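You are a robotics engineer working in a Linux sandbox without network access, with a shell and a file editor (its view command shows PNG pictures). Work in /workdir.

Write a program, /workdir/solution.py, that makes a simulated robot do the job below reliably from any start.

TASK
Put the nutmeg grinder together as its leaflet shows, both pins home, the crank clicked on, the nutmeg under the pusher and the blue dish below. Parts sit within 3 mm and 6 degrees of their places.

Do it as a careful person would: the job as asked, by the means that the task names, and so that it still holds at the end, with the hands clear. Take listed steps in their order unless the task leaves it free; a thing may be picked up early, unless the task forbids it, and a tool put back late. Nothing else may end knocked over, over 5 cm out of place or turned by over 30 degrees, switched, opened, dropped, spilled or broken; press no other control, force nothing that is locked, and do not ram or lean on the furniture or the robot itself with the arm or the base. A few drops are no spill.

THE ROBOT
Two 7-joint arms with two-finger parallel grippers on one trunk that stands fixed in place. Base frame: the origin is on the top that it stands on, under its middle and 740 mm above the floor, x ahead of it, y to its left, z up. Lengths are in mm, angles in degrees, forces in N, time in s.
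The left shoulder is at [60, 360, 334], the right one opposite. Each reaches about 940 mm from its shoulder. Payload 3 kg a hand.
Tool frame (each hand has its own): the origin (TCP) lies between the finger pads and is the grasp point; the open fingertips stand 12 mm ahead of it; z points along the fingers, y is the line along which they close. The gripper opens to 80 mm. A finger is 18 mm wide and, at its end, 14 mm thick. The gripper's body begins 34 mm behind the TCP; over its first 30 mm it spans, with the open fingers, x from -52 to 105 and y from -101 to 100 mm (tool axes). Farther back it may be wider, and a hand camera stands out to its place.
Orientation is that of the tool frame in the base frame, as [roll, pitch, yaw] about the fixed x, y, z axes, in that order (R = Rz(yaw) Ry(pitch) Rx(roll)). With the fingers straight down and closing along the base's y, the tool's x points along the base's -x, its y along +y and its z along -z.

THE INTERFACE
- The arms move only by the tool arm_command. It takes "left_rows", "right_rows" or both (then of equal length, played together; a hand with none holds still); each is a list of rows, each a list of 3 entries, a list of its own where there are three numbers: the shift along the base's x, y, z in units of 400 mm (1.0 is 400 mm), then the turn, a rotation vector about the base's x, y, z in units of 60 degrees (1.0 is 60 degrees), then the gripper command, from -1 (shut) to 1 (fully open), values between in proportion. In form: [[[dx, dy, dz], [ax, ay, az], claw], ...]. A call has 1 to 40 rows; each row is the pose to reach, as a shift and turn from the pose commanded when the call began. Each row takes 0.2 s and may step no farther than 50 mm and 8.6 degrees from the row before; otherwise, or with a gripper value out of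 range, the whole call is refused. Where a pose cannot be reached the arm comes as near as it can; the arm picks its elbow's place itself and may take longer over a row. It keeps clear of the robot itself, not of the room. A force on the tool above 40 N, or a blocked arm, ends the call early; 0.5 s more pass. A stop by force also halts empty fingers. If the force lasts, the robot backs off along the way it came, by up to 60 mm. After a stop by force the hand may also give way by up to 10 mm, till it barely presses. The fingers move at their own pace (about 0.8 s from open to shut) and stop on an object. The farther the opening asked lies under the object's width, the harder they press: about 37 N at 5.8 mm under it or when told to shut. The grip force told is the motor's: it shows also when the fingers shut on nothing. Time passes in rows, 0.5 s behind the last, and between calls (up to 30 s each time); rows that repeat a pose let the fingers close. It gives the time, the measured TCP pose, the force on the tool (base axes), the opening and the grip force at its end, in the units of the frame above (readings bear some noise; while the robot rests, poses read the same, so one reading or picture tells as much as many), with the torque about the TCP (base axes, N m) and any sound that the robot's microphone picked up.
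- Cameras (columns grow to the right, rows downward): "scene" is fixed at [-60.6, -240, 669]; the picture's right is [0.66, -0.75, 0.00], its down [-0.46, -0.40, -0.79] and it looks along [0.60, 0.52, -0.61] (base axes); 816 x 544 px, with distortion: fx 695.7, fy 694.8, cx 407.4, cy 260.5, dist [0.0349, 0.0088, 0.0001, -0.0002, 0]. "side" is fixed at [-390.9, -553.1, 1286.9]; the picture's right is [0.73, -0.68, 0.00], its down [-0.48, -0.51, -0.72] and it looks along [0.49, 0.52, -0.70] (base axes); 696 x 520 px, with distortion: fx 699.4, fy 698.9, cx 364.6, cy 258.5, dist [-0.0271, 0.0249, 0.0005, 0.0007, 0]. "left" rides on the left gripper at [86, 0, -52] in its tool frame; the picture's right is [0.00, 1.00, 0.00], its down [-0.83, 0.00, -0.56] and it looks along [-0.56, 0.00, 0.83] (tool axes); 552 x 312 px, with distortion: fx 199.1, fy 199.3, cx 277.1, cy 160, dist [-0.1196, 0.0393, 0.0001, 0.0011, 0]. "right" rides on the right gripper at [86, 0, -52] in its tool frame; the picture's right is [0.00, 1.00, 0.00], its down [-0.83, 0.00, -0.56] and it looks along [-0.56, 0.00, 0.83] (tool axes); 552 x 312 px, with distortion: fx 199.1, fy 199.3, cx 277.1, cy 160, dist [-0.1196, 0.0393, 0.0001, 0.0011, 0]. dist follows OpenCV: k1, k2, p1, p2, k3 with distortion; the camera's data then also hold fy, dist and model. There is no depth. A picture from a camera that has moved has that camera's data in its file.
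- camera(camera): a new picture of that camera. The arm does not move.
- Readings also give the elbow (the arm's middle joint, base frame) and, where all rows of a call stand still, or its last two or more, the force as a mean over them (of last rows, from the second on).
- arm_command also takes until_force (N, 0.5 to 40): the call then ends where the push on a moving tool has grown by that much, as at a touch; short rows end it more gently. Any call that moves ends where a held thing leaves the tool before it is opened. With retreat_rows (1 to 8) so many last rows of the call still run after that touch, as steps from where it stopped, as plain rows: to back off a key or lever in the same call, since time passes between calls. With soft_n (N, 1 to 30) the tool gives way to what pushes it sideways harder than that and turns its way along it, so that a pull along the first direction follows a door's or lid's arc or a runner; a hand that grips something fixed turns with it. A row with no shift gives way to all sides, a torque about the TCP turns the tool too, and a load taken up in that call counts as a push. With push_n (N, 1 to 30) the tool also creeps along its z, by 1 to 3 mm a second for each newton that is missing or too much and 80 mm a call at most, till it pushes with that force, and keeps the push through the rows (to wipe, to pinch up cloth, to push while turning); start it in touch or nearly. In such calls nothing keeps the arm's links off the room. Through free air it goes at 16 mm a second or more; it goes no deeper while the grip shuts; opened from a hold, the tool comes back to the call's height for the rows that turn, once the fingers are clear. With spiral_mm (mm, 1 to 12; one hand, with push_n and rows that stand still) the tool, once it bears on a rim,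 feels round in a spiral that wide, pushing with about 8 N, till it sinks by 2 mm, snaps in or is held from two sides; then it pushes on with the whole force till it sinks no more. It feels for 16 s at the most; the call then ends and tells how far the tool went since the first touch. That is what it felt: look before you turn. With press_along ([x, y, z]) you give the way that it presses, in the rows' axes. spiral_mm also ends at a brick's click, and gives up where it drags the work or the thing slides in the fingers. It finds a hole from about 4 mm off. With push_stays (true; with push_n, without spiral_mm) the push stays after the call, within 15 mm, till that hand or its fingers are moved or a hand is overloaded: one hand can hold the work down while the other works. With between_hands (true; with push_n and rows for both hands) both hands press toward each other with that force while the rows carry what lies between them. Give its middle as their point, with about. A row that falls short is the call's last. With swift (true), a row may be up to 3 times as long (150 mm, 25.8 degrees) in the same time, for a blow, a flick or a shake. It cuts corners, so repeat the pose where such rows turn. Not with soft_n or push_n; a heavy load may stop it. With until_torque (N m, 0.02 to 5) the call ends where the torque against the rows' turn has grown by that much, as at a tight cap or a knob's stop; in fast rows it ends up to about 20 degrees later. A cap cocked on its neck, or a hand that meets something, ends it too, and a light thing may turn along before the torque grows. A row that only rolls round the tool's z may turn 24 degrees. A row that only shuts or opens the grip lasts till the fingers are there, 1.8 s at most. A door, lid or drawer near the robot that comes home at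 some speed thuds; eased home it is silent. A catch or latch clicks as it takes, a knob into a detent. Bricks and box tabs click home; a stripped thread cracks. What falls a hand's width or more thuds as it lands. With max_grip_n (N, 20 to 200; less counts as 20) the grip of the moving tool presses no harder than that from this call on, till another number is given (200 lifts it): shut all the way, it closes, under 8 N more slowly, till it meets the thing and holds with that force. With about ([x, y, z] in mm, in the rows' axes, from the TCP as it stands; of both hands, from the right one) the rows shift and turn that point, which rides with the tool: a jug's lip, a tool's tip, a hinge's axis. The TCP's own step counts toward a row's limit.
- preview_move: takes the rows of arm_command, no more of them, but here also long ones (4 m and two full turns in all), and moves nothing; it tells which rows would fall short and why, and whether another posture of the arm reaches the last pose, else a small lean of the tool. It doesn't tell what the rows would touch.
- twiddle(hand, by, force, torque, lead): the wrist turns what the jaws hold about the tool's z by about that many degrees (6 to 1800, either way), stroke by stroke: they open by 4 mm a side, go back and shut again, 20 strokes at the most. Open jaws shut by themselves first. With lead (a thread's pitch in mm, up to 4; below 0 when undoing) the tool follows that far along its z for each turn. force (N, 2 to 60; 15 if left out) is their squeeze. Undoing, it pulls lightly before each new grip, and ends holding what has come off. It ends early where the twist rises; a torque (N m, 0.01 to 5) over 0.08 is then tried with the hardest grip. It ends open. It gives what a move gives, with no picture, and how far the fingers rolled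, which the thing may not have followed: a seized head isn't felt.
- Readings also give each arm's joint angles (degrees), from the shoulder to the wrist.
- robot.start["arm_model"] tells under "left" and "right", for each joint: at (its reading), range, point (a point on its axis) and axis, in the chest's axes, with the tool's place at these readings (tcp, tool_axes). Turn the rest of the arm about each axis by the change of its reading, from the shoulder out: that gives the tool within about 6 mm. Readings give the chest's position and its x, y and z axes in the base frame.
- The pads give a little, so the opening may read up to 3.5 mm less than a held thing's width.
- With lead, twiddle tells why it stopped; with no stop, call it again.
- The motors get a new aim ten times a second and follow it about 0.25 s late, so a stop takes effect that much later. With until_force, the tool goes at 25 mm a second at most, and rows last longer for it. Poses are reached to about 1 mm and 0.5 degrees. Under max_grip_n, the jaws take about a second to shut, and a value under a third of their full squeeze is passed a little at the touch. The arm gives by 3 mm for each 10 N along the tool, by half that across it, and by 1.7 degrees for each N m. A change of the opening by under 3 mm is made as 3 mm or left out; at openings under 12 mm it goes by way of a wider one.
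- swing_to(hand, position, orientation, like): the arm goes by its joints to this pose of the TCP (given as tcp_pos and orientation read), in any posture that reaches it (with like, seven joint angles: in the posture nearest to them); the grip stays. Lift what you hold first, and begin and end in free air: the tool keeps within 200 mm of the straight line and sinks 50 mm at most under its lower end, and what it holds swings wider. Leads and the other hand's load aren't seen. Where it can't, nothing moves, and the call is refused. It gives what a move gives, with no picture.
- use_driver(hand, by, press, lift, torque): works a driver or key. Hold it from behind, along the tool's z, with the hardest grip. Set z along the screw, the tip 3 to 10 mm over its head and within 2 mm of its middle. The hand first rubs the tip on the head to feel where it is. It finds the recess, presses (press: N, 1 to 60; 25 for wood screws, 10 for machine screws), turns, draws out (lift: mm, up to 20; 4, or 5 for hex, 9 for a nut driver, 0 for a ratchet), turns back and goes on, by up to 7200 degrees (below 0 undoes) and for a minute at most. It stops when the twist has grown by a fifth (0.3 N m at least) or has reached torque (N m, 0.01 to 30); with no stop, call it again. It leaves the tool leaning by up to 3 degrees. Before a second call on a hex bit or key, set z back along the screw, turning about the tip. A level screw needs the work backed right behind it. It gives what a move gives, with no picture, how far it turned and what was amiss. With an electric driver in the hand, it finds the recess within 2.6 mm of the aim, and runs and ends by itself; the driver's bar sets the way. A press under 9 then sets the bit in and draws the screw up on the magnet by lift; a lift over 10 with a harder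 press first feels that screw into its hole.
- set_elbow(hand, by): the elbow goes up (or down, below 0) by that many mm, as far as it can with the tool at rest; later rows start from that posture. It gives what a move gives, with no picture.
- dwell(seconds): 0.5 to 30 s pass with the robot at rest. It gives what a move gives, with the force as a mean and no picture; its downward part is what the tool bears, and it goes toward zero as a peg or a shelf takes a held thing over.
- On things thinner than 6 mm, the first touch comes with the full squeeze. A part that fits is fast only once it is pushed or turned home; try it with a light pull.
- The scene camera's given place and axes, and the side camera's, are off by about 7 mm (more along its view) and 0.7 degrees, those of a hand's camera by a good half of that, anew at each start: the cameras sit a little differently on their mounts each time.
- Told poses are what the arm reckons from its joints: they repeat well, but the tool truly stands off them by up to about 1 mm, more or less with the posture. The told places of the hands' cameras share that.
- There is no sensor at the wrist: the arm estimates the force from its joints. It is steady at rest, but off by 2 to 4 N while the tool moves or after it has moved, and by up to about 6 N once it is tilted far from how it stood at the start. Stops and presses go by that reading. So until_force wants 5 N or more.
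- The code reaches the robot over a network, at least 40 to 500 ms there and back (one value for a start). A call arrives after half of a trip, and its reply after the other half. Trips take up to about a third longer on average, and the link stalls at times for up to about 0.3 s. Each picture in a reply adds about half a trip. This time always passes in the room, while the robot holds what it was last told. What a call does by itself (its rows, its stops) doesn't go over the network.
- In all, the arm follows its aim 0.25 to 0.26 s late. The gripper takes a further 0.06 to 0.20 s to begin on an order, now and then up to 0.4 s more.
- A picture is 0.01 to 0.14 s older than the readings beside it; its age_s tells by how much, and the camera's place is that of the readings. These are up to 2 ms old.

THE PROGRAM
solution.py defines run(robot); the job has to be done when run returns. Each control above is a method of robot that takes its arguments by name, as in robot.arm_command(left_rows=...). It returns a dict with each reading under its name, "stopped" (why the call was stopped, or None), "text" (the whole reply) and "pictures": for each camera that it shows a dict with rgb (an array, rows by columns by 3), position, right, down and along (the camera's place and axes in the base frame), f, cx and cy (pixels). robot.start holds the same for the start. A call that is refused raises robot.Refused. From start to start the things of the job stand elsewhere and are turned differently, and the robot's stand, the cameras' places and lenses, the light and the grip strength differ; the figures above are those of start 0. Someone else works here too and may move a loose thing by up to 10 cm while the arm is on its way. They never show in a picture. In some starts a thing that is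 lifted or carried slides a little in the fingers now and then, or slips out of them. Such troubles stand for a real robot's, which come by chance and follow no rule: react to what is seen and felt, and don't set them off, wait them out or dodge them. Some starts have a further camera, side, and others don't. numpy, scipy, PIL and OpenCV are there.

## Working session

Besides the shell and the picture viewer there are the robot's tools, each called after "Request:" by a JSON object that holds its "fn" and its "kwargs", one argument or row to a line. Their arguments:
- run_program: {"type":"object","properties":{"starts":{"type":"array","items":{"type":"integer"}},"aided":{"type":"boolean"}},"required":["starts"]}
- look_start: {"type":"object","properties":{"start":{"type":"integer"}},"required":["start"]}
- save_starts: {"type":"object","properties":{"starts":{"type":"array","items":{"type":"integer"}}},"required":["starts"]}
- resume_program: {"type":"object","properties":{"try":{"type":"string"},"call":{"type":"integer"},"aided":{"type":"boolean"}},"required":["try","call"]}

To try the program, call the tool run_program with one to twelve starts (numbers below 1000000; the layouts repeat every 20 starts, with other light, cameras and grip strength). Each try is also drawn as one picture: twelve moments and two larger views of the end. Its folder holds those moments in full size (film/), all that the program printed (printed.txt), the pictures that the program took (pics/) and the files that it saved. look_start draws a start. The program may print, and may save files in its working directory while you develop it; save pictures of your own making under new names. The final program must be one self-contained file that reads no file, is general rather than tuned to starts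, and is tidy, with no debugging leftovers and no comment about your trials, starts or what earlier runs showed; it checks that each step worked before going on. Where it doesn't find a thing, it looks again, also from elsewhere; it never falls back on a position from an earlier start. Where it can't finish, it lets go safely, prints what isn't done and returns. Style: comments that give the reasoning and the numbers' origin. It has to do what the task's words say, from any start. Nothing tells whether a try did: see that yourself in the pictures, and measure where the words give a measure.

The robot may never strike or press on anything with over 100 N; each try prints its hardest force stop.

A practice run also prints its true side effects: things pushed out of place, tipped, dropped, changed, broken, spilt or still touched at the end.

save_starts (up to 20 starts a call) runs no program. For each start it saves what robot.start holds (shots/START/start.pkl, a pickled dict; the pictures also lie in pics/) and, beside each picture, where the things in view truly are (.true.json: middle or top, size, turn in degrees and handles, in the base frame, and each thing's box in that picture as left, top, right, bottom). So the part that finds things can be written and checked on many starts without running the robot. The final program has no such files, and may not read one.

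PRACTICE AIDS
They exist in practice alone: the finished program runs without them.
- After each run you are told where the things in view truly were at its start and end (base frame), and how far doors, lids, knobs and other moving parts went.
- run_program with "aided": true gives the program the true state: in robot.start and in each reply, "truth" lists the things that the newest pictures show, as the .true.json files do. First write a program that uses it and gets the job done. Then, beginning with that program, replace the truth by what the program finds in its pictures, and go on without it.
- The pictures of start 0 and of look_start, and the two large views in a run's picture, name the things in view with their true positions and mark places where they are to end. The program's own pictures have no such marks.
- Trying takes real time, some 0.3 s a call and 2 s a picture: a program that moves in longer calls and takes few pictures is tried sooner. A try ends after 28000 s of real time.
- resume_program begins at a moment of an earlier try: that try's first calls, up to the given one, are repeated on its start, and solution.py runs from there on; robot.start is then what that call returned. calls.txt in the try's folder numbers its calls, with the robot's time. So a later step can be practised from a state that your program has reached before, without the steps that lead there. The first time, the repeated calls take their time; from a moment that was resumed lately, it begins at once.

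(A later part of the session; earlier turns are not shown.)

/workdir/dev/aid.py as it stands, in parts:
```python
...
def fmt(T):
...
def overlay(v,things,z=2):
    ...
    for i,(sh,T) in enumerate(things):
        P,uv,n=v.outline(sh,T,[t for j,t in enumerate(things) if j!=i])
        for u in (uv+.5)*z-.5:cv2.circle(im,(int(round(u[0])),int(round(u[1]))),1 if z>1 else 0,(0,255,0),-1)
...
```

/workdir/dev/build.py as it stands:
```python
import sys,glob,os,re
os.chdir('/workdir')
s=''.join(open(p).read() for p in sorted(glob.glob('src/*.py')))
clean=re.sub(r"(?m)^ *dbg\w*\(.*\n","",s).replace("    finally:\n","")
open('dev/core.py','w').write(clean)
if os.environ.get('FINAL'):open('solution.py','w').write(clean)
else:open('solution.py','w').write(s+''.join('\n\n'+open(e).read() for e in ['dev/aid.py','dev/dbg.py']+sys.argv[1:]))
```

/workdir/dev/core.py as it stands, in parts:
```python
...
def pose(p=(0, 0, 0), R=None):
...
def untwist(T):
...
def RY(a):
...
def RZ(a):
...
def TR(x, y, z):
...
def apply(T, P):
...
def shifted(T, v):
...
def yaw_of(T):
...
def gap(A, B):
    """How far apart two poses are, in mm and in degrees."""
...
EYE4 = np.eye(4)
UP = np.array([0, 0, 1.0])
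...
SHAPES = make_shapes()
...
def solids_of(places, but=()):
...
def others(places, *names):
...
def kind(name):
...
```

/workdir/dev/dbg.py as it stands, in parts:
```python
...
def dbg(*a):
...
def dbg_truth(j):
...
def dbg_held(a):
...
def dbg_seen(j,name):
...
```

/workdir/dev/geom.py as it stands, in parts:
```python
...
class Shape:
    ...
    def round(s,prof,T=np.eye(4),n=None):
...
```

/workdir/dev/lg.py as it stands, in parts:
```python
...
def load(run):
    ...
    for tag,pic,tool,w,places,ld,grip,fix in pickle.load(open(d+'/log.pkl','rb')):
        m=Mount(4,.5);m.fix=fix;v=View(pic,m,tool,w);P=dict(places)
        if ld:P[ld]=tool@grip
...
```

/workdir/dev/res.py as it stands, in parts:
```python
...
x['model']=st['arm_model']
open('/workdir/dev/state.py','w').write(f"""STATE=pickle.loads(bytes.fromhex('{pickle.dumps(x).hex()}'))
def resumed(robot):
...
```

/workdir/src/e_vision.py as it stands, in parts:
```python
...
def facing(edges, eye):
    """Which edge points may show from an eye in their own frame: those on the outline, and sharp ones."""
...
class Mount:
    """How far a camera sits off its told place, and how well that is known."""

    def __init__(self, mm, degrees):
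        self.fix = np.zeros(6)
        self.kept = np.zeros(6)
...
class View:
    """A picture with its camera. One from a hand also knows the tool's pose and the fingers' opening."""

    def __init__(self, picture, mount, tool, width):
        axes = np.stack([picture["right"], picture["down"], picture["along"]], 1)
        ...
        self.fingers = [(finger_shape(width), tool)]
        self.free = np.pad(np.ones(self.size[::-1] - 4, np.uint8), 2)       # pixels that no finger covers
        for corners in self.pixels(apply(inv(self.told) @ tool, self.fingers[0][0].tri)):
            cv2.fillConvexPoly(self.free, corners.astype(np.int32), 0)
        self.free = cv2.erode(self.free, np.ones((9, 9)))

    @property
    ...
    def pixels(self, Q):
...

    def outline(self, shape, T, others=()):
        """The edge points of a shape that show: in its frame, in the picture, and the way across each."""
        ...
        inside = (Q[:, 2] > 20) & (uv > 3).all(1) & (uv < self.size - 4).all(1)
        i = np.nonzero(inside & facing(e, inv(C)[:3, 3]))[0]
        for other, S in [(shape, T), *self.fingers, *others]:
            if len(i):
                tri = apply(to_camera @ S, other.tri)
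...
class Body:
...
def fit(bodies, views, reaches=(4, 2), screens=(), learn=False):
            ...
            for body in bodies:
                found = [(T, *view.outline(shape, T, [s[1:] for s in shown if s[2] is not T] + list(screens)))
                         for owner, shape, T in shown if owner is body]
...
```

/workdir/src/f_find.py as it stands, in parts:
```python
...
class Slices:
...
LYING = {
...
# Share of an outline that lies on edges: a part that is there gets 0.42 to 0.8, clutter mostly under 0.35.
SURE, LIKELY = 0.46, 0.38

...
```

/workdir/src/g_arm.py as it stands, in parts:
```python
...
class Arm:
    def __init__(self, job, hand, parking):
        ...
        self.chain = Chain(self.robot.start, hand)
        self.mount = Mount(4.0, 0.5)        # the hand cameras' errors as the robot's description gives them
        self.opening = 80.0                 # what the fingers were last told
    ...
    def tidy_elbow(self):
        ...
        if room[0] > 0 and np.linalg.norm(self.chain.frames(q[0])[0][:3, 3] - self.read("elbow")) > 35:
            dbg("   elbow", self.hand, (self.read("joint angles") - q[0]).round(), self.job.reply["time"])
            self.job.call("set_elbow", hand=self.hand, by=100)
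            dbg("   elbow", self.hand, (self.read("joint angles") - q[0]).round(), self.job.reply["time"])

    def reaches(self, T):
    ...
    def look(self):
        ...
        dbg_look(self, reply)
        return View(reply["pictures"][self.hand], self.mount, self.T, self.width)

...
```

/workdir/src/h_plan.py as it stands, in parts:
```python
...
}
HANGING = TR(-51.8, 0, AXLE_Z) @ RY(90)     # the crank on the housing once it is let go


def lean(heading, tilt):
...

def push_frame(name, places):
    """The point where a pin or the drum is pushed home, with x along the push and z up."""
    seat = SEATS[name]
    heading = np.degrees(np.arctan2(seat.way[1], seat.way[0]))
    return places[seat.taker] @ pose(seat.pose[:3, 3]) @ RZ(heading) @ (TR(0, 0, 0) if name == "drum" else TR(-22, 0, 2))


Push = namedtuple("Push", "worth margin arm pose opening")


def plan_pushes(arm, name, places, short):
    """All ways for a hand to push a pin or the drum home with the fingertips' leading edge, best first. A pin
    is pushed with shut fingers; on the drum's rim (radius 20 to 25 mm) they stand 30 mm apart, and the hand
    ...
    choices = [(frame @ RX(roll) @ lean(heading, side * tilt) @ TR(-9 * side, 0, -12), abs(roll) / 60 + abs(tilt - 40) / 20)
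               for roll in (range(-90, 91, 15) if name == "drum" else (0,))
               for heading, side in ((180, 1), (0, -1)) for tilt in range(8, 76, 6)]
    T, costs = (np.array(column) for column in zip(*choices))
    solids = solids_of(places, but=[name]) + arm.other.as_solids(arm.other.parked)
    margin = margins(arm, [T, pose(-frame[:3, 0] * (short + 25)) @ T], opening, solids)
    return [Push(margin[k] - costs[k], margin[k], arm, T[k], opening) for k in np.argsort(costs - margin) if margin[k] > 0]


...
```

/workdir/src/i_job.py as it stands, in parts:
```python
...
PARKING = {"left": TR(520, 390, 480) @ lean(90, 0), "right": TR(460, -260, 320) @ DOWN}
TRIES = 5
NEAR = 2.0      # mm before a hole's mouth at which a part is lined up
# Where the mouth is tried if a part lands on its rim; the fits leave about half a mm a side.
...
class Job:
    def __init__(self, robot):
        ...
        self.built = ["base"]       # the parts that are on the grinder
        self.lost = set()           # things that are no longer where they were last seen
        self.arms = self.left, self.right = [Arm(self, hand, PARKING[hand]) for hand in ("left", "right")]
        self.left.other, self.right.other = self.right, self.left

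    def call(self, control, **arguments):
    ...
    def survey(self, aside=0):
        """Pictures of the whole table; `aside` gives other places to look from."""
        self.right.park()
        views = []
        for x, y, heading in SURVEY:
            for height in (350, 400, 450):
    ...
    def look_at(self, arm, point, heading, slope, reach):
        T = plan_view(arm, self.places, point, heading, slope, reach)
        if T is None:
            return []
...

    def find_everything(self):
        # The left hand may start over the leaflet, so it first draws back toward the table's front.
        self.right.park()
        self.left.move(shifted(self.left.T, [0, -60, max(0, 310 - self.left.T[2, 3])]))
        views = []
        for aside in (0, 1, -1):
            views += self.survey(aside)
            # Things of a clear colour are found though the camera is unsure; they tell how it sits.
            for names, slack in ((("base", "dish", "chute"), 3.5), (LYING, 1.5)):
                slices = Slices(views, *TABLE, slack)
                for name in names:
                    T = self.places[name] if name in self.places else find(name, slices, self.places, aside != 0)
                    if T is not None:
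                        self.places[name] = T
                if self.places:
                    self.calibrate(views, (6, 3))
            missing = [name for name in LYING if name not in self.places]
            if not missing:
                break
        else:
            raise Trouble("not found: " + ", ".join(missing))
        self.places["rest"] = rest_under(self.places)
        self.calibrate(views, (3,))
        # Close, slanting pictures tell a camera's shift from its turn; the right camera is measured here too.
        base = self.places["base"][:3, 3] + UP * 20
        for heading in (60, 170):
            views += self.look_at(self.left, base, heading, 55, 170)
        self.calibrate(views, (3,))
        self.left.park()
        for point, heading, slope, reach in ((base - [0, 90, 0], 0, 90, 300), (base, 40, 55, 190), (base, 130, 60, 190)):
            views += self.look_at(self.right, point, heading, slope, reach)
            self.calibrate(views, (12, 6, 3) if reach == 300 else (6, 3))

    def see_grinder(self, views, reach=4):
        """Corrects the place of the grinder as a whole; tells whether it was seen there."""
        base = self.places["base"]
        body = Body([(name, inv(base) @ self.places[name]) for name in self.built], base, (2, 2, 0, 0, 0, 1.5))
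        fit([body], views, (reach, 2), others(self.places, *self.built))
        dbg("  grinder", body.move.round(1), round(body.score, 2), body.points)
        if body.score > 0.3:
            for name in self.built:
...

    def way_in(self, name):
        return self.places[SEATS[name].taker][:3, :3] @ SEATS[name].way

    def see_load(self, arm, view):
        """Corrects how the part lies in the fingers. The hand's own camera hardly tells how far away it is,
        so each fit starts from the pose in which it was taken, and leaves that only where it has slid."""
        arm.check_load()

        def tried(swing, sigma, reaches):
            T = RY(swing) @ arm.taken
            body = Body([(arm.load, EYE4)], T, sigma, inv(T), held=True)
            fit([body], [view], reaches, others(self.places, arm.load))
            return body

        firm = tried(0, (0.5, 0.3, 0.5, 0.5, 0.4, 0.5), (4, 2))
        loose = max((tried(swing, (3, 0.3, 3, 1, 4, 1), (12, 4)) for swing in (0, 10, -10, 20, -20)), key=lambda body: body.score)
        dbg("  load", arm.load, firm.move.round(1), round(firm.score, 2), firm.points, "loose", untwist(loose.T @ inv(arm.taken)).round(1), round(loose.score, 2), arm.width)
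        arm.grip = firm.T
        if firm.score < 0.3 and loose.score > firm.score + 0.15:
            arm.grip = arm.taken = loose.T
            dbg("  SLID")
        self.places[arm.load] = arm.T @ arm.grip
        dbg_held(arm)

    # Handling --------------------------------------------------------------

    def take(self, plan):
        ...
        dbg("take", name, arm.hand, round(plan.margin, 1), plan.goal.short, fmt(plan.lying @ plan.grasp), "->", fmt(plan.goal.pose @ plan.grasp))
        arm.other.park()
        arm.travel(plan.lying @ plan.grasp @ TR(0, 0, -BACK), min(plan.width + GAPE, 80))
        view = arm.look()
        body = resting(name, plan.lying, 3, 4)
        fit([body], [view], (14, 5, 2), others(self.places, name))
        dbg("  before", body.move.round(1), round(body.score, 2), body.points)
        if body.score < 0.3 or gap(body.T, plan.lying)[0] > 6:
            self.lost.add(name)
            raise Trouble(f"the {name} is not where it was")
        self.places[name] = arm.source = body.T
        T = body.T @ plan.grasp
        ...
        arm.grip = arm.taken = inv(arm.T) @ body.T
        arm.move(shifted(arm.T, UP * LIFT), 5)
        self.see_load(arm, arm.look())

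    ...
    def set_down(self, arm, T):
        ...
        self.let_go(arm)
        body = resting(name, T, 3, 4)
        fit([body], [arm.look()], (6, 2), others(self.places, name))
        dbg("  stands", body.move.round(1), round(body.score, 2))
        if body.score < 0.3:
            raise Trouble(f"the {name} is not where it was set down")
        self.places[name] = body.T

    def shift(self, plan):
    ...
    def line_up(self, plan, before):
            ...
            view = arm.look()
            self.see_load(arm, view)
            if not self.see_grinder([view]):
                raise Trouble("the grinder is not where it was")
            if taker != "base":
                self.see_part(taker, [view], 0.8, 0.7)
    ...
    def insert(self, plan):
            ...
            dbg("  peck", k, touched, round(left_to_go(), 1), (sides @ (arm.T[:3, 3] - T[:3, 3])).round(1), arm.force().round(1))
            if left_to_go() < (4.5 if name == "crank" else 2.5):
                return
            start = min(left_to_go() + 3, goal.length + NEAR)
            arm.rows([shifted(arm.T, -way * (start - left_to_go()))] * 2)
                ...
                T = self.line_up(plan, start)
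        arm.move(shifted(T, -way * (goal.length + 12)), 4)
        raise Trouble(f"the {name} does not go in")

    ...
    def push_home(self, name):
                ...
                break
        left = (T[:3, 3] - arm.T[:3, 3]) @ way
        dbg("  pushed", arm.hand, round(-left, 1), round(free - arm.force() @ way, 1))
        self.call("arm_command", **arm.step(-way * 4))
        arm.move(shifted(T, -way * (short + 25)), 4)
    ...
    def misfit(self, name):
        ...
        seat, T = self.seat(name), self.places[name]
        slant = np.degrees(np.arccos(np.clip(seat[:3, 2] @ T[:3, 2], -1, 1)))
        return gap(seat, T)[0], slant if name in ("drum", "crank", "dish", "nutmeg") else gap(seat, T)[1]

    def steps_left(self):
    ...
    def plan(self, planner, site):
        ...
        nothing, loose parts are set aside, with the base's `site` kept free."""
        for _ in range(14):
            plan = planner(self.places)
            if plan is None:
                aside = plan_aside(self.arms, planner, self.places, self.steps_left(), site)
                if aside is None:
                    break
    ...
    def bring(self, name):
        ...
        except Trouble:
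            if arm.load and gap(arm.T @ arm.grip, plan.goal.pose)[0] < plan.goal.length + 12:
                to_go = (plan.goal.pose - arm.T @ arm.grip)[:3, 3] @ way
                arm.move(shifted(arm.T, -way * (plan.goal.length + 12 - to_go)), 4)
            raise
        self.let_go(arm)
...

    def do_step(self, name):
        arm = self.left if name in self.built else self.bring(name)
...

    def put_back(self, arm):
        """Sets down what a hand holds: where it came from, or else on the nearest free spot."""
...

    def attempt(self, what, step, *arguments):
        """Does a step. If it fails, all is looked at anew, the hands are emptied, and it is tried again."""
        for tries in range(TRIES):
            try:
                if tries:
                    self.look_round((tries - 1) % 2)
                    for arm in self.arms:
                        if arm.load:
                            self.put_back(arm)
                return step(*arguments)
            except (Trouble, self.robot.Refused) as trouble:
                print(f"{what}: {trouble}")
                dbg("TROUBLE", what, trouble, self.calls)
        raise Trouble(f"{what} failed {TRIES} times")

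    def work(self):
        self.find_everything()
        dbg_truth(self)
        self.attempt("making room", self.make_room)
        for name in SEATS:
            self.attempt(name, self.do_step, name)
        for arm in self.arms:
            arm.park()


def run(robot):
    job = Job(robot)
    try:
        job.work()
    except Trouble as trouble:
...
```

View /workdir/pics/a.png

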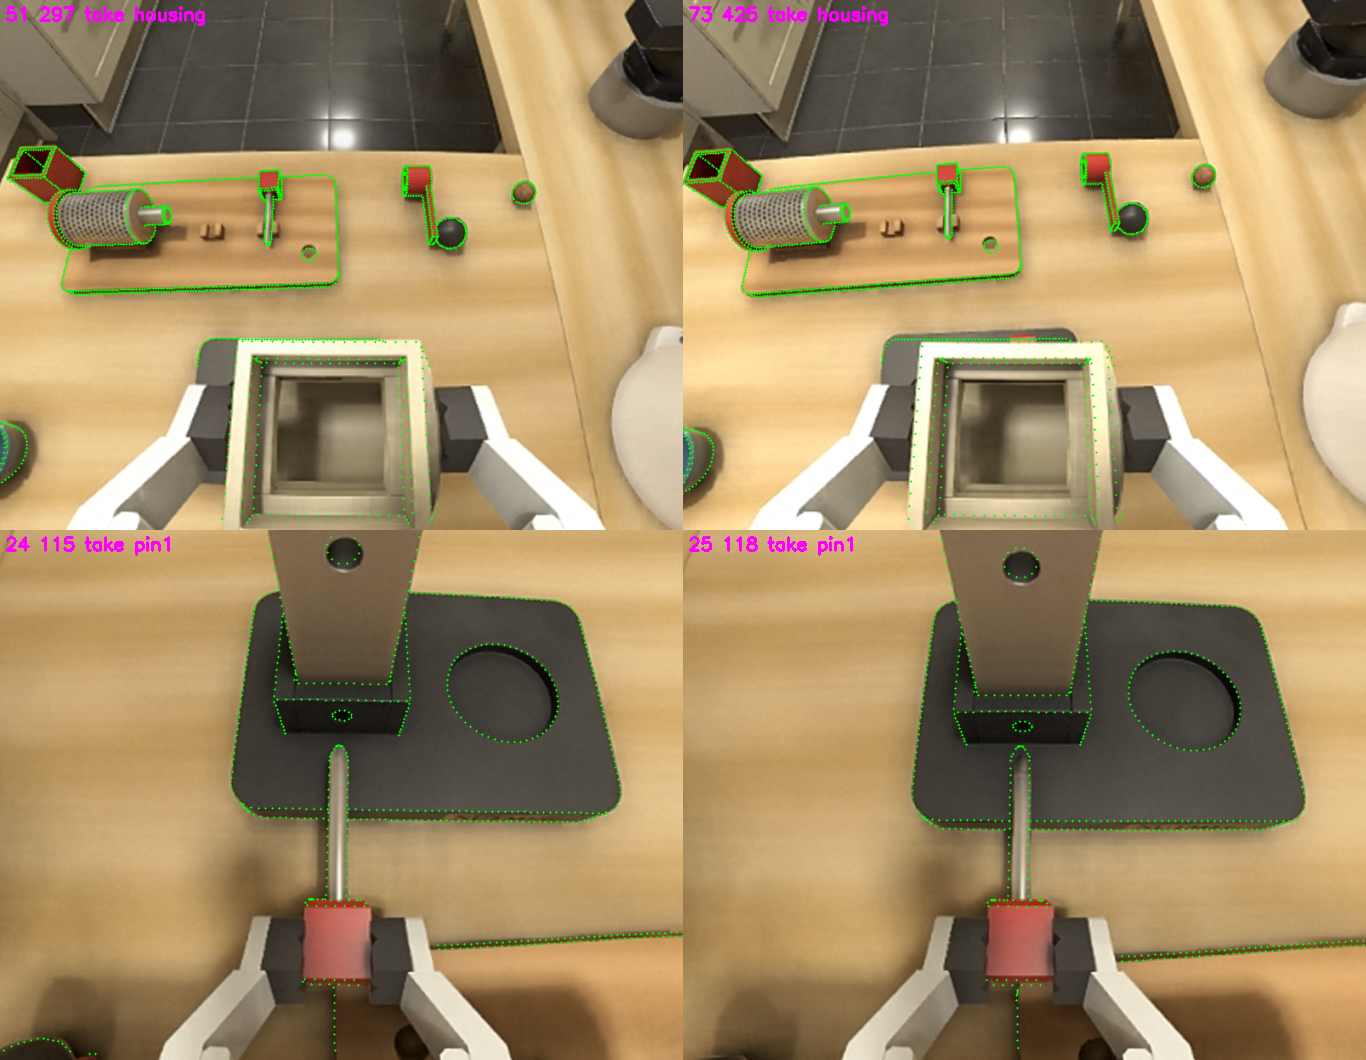

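```bash
cd /workdir
cat > /tmp/p.py <<'EOF'
def sub(f,*pairs):
    s=open('src/'+f).read()
    for a,b in pairs:
        assert s.count(a)==1,(f,a,s.count(a))
        s=s.replace(a,b)
    open('src/'+f,'w').write(s)
sub('e_vision.py',
('''    """A picture with its camera. One from a hand also knows the tool's pose and the fingers' opening."""

    def __init__(self, picture, mount, tool, width):''','''    """A hand's picture with its camera, the tool's pose, the fingers' opening and what they hold."""

    def __init__(self, picture, mount, tool, width, load=()):'''),
('''        self.free = np.pad(np.ones(self.size[::-1] - 4, np.uint8), 2)       # pixels that no finger covers
        for corners in self.pixels(apply(inv(self.told) @ tool, self.fingers[0][0].tri)):
            cv2.fillConvexPoly(self.free, corners.astype(np.int32), 0)
        self.free = cv2.erode(self.free, np.ones((9, 9)))
''','''        # What rides with the hand must not be mistaken for things in the room, so a margin round it is left out.
        self.free = np.pad(np.ones(self.size[::-1] - 4, np.uint8), 2)
        for shape, T in [*self.fingers, *load]:
            for corners in self.pixels(apply(inv(self.T) @ T, shape.tri)):
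                cv2.fillConvexPoly(self.free, corners.astype(np.int32), 0)
        self.free = cv2.erode(self.free, np.ones((11, 11)))
'''),
('def outline(self, shape, T, others=()):','def outline(self, shape, T, others=(), held=False):'),
('''        i = np.nonzero(inside & facing(e, inv(C)[:3, 3]))[0]
''','''        i = np.nonzero(inside & facing(e, inv(C)[:3, 3]))[0]
        i = i[held | (self.free[uv[i, 1].astype(int), uv[i, 0].astype(int)] > 0)]
'''),
("if s[2] is not T] + list(screens)))","if s[2] is not T] + list(screens), body.held))"),
)
sub('g_arm.py',
('''            dbg("   elbow", self.hand, (self.read("joint angles") - q[0]).round(), self.job.reply["time"])
            self.job.call("set_elbow", hand=self.hand, by=100)
            dbg("   elbow", self.hand, (self.read("joint angles") - q[0]).round(), self.job.reply["time"])
''','''            self.job.call("set_elbow", hand=self.hand, by=100)
'''),
('''        return View(reply["pictures"][self.hand], self.mount, self.T, self.width)''',
'''        load = [(SHAPES[self.load], self.T @ self.grip)] if self.load else []
        return View(reply["pictures"][self.hand], self.mount, self.T, self.width, load)'''),
)
EOF
cat > dev/sub.py <<'EOF'
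def sub(f,*pairs):
    s=open('/workdir/src/'+f).read()
    for a,b in pairs:
        assert s.count(a)==1,(f,a,s.count(a))
        s=s.replace(a,b)
    open('/workdir/src/'+f,'w').write(s)
def cut(f,start,end,new):
    s=open('/workdir/src/'+f).read();assert s.count(start)==1,(start,s.count(start));a=s.index(start);b=s.index(end,a) if end else len(s)
    open('/workdir/src/'+f,'w').write(s[:a]+new+s[b:])
EOF
python3 /tmp/p.py; python3 dev/build.py
sed -i 's/v=View(pic,m,tool,w);P=dict(places)/v=View(pic,m,tool,w,[(SHAPES[ld],tool@grip)] if ld else []);v.load=ld;P=dict(places)/' dev/lg.py
sed -i 's/v.outline(sh,T,\[t for j,t in enumerate(things) if j!=i\])/v.outline(sh,T,[t for j,t in enumerate(things) if j!=i],True)/' dev/aid.py
cat > dev/t26.py <<'EOF'
from lg import *
import collections,time
# watch scores of loose things in all logged views
S=collections.defaultdict(list);t0=time.time();n=0
for run in sys.argv[1:]:
    L=load(run)
    for i,(tag,v,P) in enumerate(L):
        if i<11:continue
        n+=1
        for name,T in P.items():
            if name in('leaflet','rest',v.load) or T[2,3]>45:continue
            _,uv,ac=v.outline(SHAPES[name],T,others(P,name))
            if len(uv)<12:continue
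            w=v.match(uv,ac,3,1.5)[1].mean()
            Tm=shifted(T,[40,35,0]);_,u2,a2=v.outline(SHAPES[name],Tm,others(P,name))
            w2=v.match(u2,a2,3,1.5)[1].mean() if len(u2)>=12 else np.nan
            S[kind(name)].append((w,len(uv),w2,np.linalg.norm(v.T[:3,3]-T[:3,3]),run,i))
print((time.time()-t0)/n)
for k,l in S.items():
    a=np.array([x[:4] for x in l]);big=a[:,1]>=(40 if k!='nutmeg' else 15)
    print(k,len(a),big.sum(),'true pct',np.percentile(a[big,0],[1,5,20,50]).round(2),'false',np.nanpercentile(a[big,2],[50,80,95]).round(2),[(round(x[0],2),x[1],x[4],x[5]) for x in sorted(x for x,b in zip(l,big) if b)[:4]])
EOF
cd dev; export OMP_NUM_THREADS=1 OPENBLAS_NUM_THREADS=1; python3 t26.py 033_2 033_5 031_0 031_1 2>&1 | sed 's/np.float64//g'
```

```text
0.04222013569679581
base 106 99 true pct [0.53 0.57 0.62 0.68] false [0.17 0.26 0.34] [((0.5), 60, '033_2', 53), ((0.53), 84, '033_5', 57), ((0.53), 182, '033_5', 30), ((0.55), 79, '033_5', 55)]
pin 106 74 true pct [0.31 0.5  0.56 0.6 ] false [0.26 0.3  0.33] [((0.28), 71, '033_5', 46), ((0.32), 59, '033_5', 44), ((0.35), 73, '033_5', 45), ((0.48), 79, '033_2', 44)]
column 56 28 true pct [0.46 0.47 0.54 0.62] false [0.17 0.22 0.24] [((0.46), 237, '031_1', 11), ((0.47), 170, '031_0', 15), ((0.47), 237, '031_1', 17), ((0.48), 124, '031_1', 13)]
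housing 44 38 true pct [0.37 0.43 0.5  0.58] false [0.17 0.21 0.26] [((0.35), 100, '033_5', 15), ((0.41), 140, '033_5', 20), ((0.43), 146, '033_5', 19), ((0.46), 149, '033_5', 18)]
crank 67 64 true pct [0.47 0.5  0.56 0.63] false [0.09 0.15 0.22] [((0.45), 61, '033_2', 15), ((0.47), 104, '033_5', 28), ((0.49), 45, '033_5', 12), ((0.49), 133, '033_2', 22)]
nutmeg 56 51 true pct [0.54 0.6  0.63 0.71] false [0.13 0.23 0.29] [((0.53), 16, '031_0', 28), ((0.55), 17, '031_0', 24), ((0.59), 26, '033_5', 40), ((0.6), 23, '031_1', 14)]
chute 43 37 true pct [0.54 0.59 0.68 0.75] false [0.19 0.27 0.27] [((0.53), 158, '031_1', 15), ((0.55), 194, '031_1', 14), ((0.6), 70, '033_5', 54), ((0.64), 53, '033_5', 37)]
drum 34 31 true pct [0.47 0.5  0.54 0.6 ] false [0.25 0.32 0.47] [((0.47), 125, '033_5', 23), ((0.49), 122, '031_0', 23), ((0.51), 218, '031_1', 16), ((0.52), 123, '031_0', 21)]
dish 55 42 true pct [0.42 0.43 0.48 0.53] false [0.2  0.32 0.46] [((0.42), 90, '031_0', 27), ((0.42), 89, '031_0', 26), ((0.43), 112, '031_0', 28), ((0.45), 92, '031_0', 25)]
pusher 37 26 true pct [0.48 0.51 0.58 0.66] false [0.19 0.28 0.51] [((0.47), 148, '031_1', 15), ((0.5), 169, '031_1', 14), ((0.52), 165, '031_0', 14), ((0.55), 168, '031_1', 16)]
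```

```bash
cd /workdir; cat > /tmp/p.py <<'EOF'
import sys;sys.path.insert(0,'/workdir/dev')
from sub import *
cut('i_job.py','    def find_everything(self):','    def way_in(self, name):','''    def find_everything(self):
        self.places, self.lost, views = {}, set(), []
        for arm in self.arms:
            arm.mount = Mount()
        for aside in (0, 1, -1):
            views += self.survey(aside)
            # Things of a clear colour are found though the camera is unsure; they tell how it sits.
            for names, slack in ((("base", "dish", "chute"), 3.5), (LYING, 1.5)):
                slices = Slices(views, *TABLE, slack)
                for name in names:
                    T = self.places[name] if name in self.places else find(name, slices, self.places, aside != 0)
                    if T is not None:
                        self.places[name] = T
                if self.places:
                    self.calibrate(views, (6, 3))
            missing = [name for name in LYING if name not in self.places]
            if not missing:
                break
        else:
            raise Trouble("not found: " + ", ".join(missing))
        self.places["rest"] = rest_under(self.places)
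        self.calibrate(views, (3,))
        # Close, slanting pictures tell a camera's shift from its turn; the right camera is measured here too.
        base = self.places["base"][:3, 3] + UP * 20
        for heading in (60, 170):
            views += self.look_at(self.left, base, heading, 55, 170)
        self.calibrate(views, (3,))
        for point, heading, slope, reach in ((base - [0, 90, 0], 0, 90, 300), (base, 40, 55, 190), (base, 130, 60, 190)):
            views += self.look_at(self.right, point, heading, slope, reach)
            self.calibrate(views, (12, 6, 3) if reach == 300 else (6, 3))
        # Pictures from before and after a thing was moved don't belong in one fit.
        for view in views:
            self.watch(view)
        if "base" in self.lost:
            raise Trouble("the base has moved between the pictures")

    def watch(self, view):
        """Notes the things on the table that should show in a picture, but don't."""
        for name in {"base", *self.steps_left()} - {self.left.load, self.right.load} - self.faint:
            _, uv, across = view.outline(SHAPES[name], self.places[name], others(self.places, name))
            if len(uv) > {"nutmeg": 15, "base": 120}.get(name, 50) and view.match(uv, across, 3, 1.5)[1].mean() < ABSENT:
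                self.lost.add(name)
                dbg("MISSED", name, len(uv), view.match(uv, across, 3, 1.5)[1].mean().round(2))

    def look_round(self, aside=0):
        """Looks whether all things are where they were, and searches for those that are not."""
        views = self.survey(aside)
        for name in {"base", *self.steps_left()} - {self.left.load, self.right.load}:
            body = self.grinder(3) if name == "base" else resting(name, self.places[name], 3, 4)
            fit([body], views, (3,), others(self.places, *(self.built if name == "base" else [name])))
            dbg("  still", name, round(body.score, 2), body.points)
            if body.score < LIKELY:
                self.lost.add(name)
                continue
            if name in self.lost:
                self.lost.remove(name)
                self.faint.add(name)
            self.relocate(name, body.T)
        for more in ([], [aside + 1], [aside - 1]):
            if self.lost:
                views += [view for aside in more for view in self.survey(aside)]
                self.search(views)
        if self.lost:
            raise Trouble("not found: " + ", ".join(sorted(self.lost)))

    def search(self, views):
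        slices = Slices(views, *TABLE, 1.5)
        for name in sorted(self.lost):
            T = find(name, slices, without(self.places, [*self.lost, *(self.built if name == "base" else [])]), anyhow=True)
            dbg("refound", name, T is not None and fmt(T), "was", fmt(self.places[name]))
            if T is not None:
                self.relocate(name, T)
                self.lost.remove(name)

    def relocate(self, name, T):
        """Notes a part's new pose; what is built on it goes along."""
        move, moved = T @ inv(self.places[name]), [name]
        for other in self.built[1:]:
            if SEATS[other].taker in moved:
                moved.append(other)
        self.places.update({part: move @ self.places[part] for part in moved})

    def grinder(self, mm):
        base = self.places["base"]
        return Body([(name, inv(base) @ self.places[name]) for name in self.built], base, (mm, mm, 0, 0, 0, 0.75 * mm))

    def see_grinder(self, views):
        """Corrects the place of the grinder as a whole, if enough of it shows."""
        body = self.grinder(2)
        fit([body], views, (4, 2), others(self.places, *self.built))
        dbg("  grinder", body.move.round(1), round(body.score, 2), body.points)
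        if body.points > 120:
            if body.score < ABSENT:
                self.lost.add("base")
                raise Trouble("the grinder is not where it was")
            self.relocate("base", body.T)
        dbg_seen(self, 'base')

    def see_part(self, name, views, mm, degrees, along=0.0):
        """Corrects the pose of a part on the grinder, where the joints' play lets it lean. `along` is how far
        it may be from there on the way in. Tells how well it was seen."""
        T, way = self.places[name], self.way_in(name)
        middle = pose(apply(T, SHAPES[name].tri.mean((0, 1))), self.places["base"][:3, :3])
        sigma = np.maximum([mm, mm, 0.4], np.abs(way @ middle[:3, :3]) * along)
        bodies = [Body([(name, EYE4)], T, (*sigma, degrees, degrees, degrees), axes=inv(T) @ middle)]
        if name == "crank":     # friction stops its swing up to some 10 degrees from plumb
            bodies = [Body([(name, EYE4)], T @ RZ(a), (mm, mm, along, degrees, degrees, 6)) for a in range(-21, 22, 7)]
        for body in bodies:
            fit([body], views, (2 * max(mm, along) + 1, 2), others(self.places, name))
        body = max(bodies, key=lambda body: body.score)
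        dbg("  part", name, body.move.round(1), round(body.score, 2), body.points)
        if body.points < (12 if name == "nutmeg" else 35):
            return 0.0
        if body.score > ABSENT:
            self.relocate(name, body.T)
        dbg_seen(self, name)
        return body.score

''')
cut('i_job.py','    def see_load(self, arm, view):','    # Handling','''    def see_load(self, arm, view):
        """Corrects how the part lies in the fingers, and tells whether it has slid there. The hand's own camera
        hardly tells how far away it is, so the fit keeps close to the pose in which it was taken. A looser
        fit shows a slide by how it differs from the first one."""
        arm.check_load()

        def tried(swing, sigma, reaches):
            T = RY(swing) @ arm.taken
            body = Body([(arm.load, EYE4)], T, sigma, inv(T), held=True)
            fit([body], [view], reaches, others(self.places, arm.load))
            return body

        firm = tried(0, (0.5, 0.3, 0.5, 0.5, 0.4, 0.5), (4, 2))
        loose = max((tried(swing, (3, 0.3, 3, 1, 4, 1), (12, 4)) for swing in (0, 10, -10, 20, -20)), key=lambda body: body.score)
        mm, degrees = gap(inv(arm.taken), inv(loose.T))
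        slid = loose.score > firm.score + (0.08 if degrees > 4 or mm > 3 else 0.15)
        dbg("  load", arm.load, firm.move.round(1), round(firm.score, 2), firm.points, "loose", untwist(loose.T @ inv(arm.taken)).round(1), round(loose.score, 2), arm.width, "SLID" * int(slid))
        arm.grip = loose.T if slid else firm.T
        self.places[arm.load] = arm.T @ arm.grip
        dbg_held(arm)
        return slid

''')
sub('i_job.py',
('''        self.lost = set()           # things that are no longer where they were last seen
''','''        self.lost = set()           # things that are no longer where they were last seen
        self.faint = set()          # things that were missed in a picture though they had not moved
        self.tries = 0              # how often the present step has failed
'''),
('''        self.right.park()
        views = []
        for x, y''','''        self.right.park()
        views = []
        for x, y'''),
('''        T = plan_view(arm, self.places, point, heading, slope, reach)
''','''        arm.other.park()
        T = plan_view(arm, self.places, point, heading, slope, reach)
'''),
('''        view = arm.look()
        body = resting(name, plan.lying, 3, 4)''','''        view = arm.look()
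        self.watch(view)
        body = resting(name, plan.lying, 3, 4)'''),
('''        if body.score < 0.3 or gap(body.T, plan.lying)[0] > 6:
            self.lost.add(name)
            raise Trouble(f"the {name} is not where it was")
''','''        if body.score < ABSENT or gap(body.T, plan.lying)[0] > 6:
            self.lost.add(name)
        if self.lost:
            raise Trouble("not where it was: " + ", ".join(sorted(self.lost)))
'''),
('''        arm.move(shifted(arm.T, UP * LIFT), 5)
''','''        # A part that sits askew on the grinder has to come out of its seat first.
        seated = name in SEATS and name not in ("pin1", "pin2", "drum") and gap(body.T, self.seat(name))[0] < 20
        arm.move(shifted(arm.T, UP * (LIFT + SEATS[name].depth if seated else LIFT)), 5)
'''),
('''        body = resting(name, T, 3, 4)
        fit([body], [arm.look()], (6, 2), others(self.places, name))
        dbg("  stands", body.move.round(1), round(body.score, 2))
        if body.score < 0.3:
            raise Trouble(f"the {name} is not where it was set down")
        self.places[name] = body.T
''','''        body, view = resting(name, T, 3, 4), arm.look()
        fit([body], [view], (10, 4, 2), others(self.places, name))
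        dbg("  stands", body.move.round(1), round(body.score, 2))
        self.places[name] = body.T
        self.watch(view)
        if body.score < ABSENT:
            self.lost.add(name)
            raise Trouble(f"the {name} is not where it was set down")
'''),
('''            self.see_load(arm, view)
            if not self.see_grinder([view]):
                raise Trouble("the grinder is not where it was")
''','''            # After a slide its pose is known to some mm only, so it is better taken anew.
            if self.see_load(arm, view) and self.tries < TRIES / 2:
                raise Trouble(f"the {name} has slid in the fingers")
            self.see_grinder([view])
            self.watch(view)
'''),
('''            if left_to_go() < (4.5 if name == "crank" else 2.5):
                return
''','''            if beyond and not touched and way[2] < -0.5:
                raise Trouble(f"the {name} met no seat")
            if left_to_go() < (4.5 if name == "crank" else np.clip(goal.length / 4, 2.5, 5)):
                return
'''),
('''        arm.move(shifted(T, -way * (goal.length + 12)), 4)
        raise Trouble(f"the {name} does not go in")''','''        raise Trouble(f"the {name} does not go in")'''),
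('''        left = (T[:3, 3] - arm.T[:3, 3]) @ way
        dbg("  pushed", arm.hand, round(-left, 1), round(free - arm.force() @ way, 1))
''','''        left = (T[:3, 3] - arm.T[:3, 3]) @ way
        dbg("  pushed", arm.hand, round(-left, 1), round(free - arm.force() @ way, 1), "from", round(short, 1))
'''),
('''        for _ in range(14):
            plan = planner(self.places)
''','''        for _ in range(14):
            if self.lost:
                self.look_round()
            plan = planner(self.places)
'''),
('''            if arm.load and gap(arm.T @ arm.grip, plan.goal.pose)[0] < plan.goal.length + 12:
                to_go = (plan.goal.pose - arm.T @ arm.grip)[:3, 3] @ way
                arm.move(shifted(arm.T, -way * (plan.goal.length + 12 - to_go)), 4)
''','''            out = plan.goal.length + 12 - (plan.goal.pose - arm.T @ arm.grip)[:3, 3] @ way
            if arm.load and out > 0 and gap(arm.T @ arm.grip, plan.goal.pose)[0] < plan.goal.length + 30:
                arm.move(shifted(arm.T, -way * out), 4)
'''),
("TRIES = 5\n","TRIES = 6\n"),
)
cut('i_job.py','    def do_step(self, name):','    def put_back(self, arm):','''    def straighten_crank(self):
        """Nudges the crank's ball till it hangs plumb; gives the arm that did it."""
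        way = push_frame("crank", self.places)[:3, 0]
        short = gap(*(T @ BALL for T in (self.seat("crank"), self.places["crank"])))[0]
        _, _, arm, T, opening = self.choose_push("crank", short)
        arm.travel(shifted(T, -way * (short + 25)), opening)
        arm.move(shifted(T, -way * (short + 3)), 5)
        arm.move(T, 1)
        arm.settle(T)
        arm.move(shifted(T, -way * 25), 4)
        self.places["crank"] = self.seat("crank")
        return arm

    def see_tower(self, views, name):
        self.see_grinder(views)
        for part in ("column", "housing"):
            if part in self.built and part != name:
                self.see_part(part, views, 1.5, 1.2)
        return self.see_part(name, views, 1.2, 1.5, 2.5)

    def is_home(self, name):
        mm, degrees = self.misfit(name)
        return mm < 2.2 and degrees < (3 if name == "crank" else 4)

    def inspect(self, name, arm, home=True):
        """Sees how a part sits on the grinder: from where the hand is, and while in doubt from more sides."""
        views, expected = [arm.look()], self.places[name]
        middle = apply(expected, SHAPES[name].tri.mean((0, 1)))
        for heading in [*SIGHTS.get(name, (90, 150, 30)), None]:
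            self.relocate(name, expected)
            score = self.see_tower(views, name)
            dbg("  seen", name, round(score, 2), np.round(self.misfit(name), 1), self.reply["time"])
            if heading is None or (score > LIKELY and (self.is_home(name) or not home or len(views) > 1)):
                break
            views += self.look_at(self.left, middle, yaw_of(self.places["base"]) + heading, 85 if name == "nutmeg" else 35, 150)
        for view in views:
            self.watch(view)
        if score < ABSENT:
            self.built.remove(name)
            self.lost.add(name)
            raise Trouble(f"the {name} is not seen on the grinder")

    def do_step(self, name):
        pushed = kind(name) in ("pin", "drum")
        self.inspect(name, self.left if name in self.built else self.bring(name), home=not pushed)
        if pushed:
            self.inspect(name, self.push_home(name))
        elif name == "crank" and not self.is_home(name):
            self.inspect(name, self.straighten_crank())
        dbg("done", name, np.round(self.misfit(name), 1), self.reply["time"])
        if not self.is_home(name):
            if not pushed and name != "crank":
                self.built.remove(name)
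            raise Trouble("it sits {:.1f} mm and {:.1f} degrees off".format(*self.misfit(name)))

''')
cut('i_job.py','    def attempt(self, what','def run(robot)','''    def attempt(self, what, step, *arguments):
        """Does a step. If it fails, all is looked at anew, the hands are emptied, and it is tried again."""
        for self.tries in range(TRIES):
            try:
                if self.tries and step != self.find_everything:
                    self.look_round((self.tries - 1) % 2)
                    for arm in self.arms:
                        if arm.load:
                            self.put_back(arm)
                return step(*arguments)
            except (Trouble, self.robot.Refused) as trouble:
                print(f"{what}: {trouble}")
                dbg("TROUBLE", what, trouble, self.calls)
        raise Trouble(f"{what} failed {TRIES} times")

    def work(self):
        # The left hand may start over the leaflet, so it first draws back toward the table's front.
        self.right.park()
        self.left.move(shifted(self.left.T, [0, -60, max(0, 310 - self.left.T[2, 3])]))
        self.attempt("looking", self.find_everything)
        dbg_truth(self)
        self.attempt("making room", self.make_room)
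        for name in SEATS:
            self.attempt(name, self.do_step, name)
        for arm in self.arms:
            arm.park()


''')
sub('i_job.py',
('''        slant = np.degrees(np.arccos(np.clip(seat[:3, 2] @ T[:3, 2], -1, 1)))
        return gap(seat, T)[0], slant if name in ("drum", "crank", "dish", "nutmeg") else gap(seat, T)[1]''',
'''        slant = np.degrees(np.arccos(np.clip(seat[:3, 2] @ T[:3, 2], -1, 1)))
        middle = pose(SHAPES[name].tri.mean((0, 1)) * (name != "crank"))
        return gap(seat @ middle, T @ middle)[0], slant if kind(name) in ("drum", "pin", "dish", "nutmeg") else gap(seat, T)[1]'''),
("NEAR = 2.0 ",'''# Headings (from the base's x) along which a part shows well, and how deep it sits.
SIGHTS = {"pin1": (135, 45, 160), "pin2": (135, 45, 160), "drum": (110, 140, 80), "crank": (30, 60, 0), "dish": (130, 90, 170)}
NEAR = 2.0 '''))
sub('f_find.py',("SURE, LIKELY = 0.46, 0.38","SURE, LIKELY, ABSENT = 0.46, 0.38, 0.3"))
sub('e_vision.py',('''    def __init__(self, mm, degrees):
        self.fix''','''    def __init__(self, mm=4.0, degrees=0.5):    # a hand camera's errors as the robot's description gives them
        self.fix'''))
sub('g_arm.py',("self.mount = Mount(4.0, 0.5)        # the hand cameras' errors as the robot's description gives them","self.mount = Mount()"))
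cut('h_plan.py','def push_frame(name, places):','Push = namedtuple','''def push_frame(name, places):
    """The point where a part is pushed home, with x along the push and z up. The crank's ball is pushed from
    the side that it hangs toward."""
    seat = SEATS[name]
    if name == "crank":
        side = np.sign((inv(places["housing"]) @ places["crank"] @ BALL)[1, 3])
        return places["housing"] @ pose((HANGING @ BALL)[:3, 3]) @ RZ(-90 * side) @ TR(-13.8, 0, 0)
    heading = np.degrees(np.arctan2(seat.way[1], seat.way[0]))
    return places[seat.taker] @ pose(seat.pose[:3, 3]) @ RZ(heading) @ (TR(0, 0, 0) if name == "drum" else TR(-22, 0, 2))


''')
sub('h_plan.py',
('''for roll in (range(-90, 91, 15) if name == "drum" else (0,))''','''for roll in ((0,) if kind(name) == "pin" else range(-90, 91, 15))'''),
('''    solids = solids_of(places, but=[name]) + arm.other.as_solids(arm.other.parked)
    margin = margins(arm, [T, pose(''','''    solids = solids_of(places, but=[name]) + arm.other.as_solids(arm.other.parked)
    if name == "crank":
        solids += solids_of({name: places["housing"] @ HANGING})[:2]      # its hub and arm
    margin = margins(arm, [T, pose('''),
('''     # the crank on the housing once it is let go
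''','''     # the crank on the housing once it is let go
BALL = TR(55.5, 0, -14)                     # the ball on the crank
'''))
EOF
python3 /tmp/p.py; python3 dev/build.py; python3 -c "import solution"
cat > dev/d.sh <<'EOF'
#!/bin/bash
# dev/d.sh RUN_START [from-pattern] [to-pattern]: short log, or the full one between patterns
f=runs/$(printf %03d $((10#${1%_*})))_start${1#*_}/dbg.txt
if [ -z "$2" ]; then grep -v '^cal\|push \|\[look\|  grinder\|  part\|truth-mine\|^found\|  before\|  grip\|  still\|would fall\|  down\|  stands\|  click False\|   way' $f | awk '!/^  load/ || /SLID/' | sed 's/^\(take [a-z0-9]* [a-z]* [0-9.]* [0-9]*\).*/\1/; s/^\(  peck [0-9]* [A-Za-z]* [-0-9.]*\).*/\1/; s/^  click True \([0-9.]*\).*/  click \1/' | cut -c1-150 | awk '/^  /{printf " |%s",substr($0,2);next}{printf "\n%s",$0}'; echo; else sed -n "/$2/,/${3:-^cpu}/p" $f | grep -v '  push \|would fall' | cut -c1-170; fi
EOF
```

```text
(no output)
```

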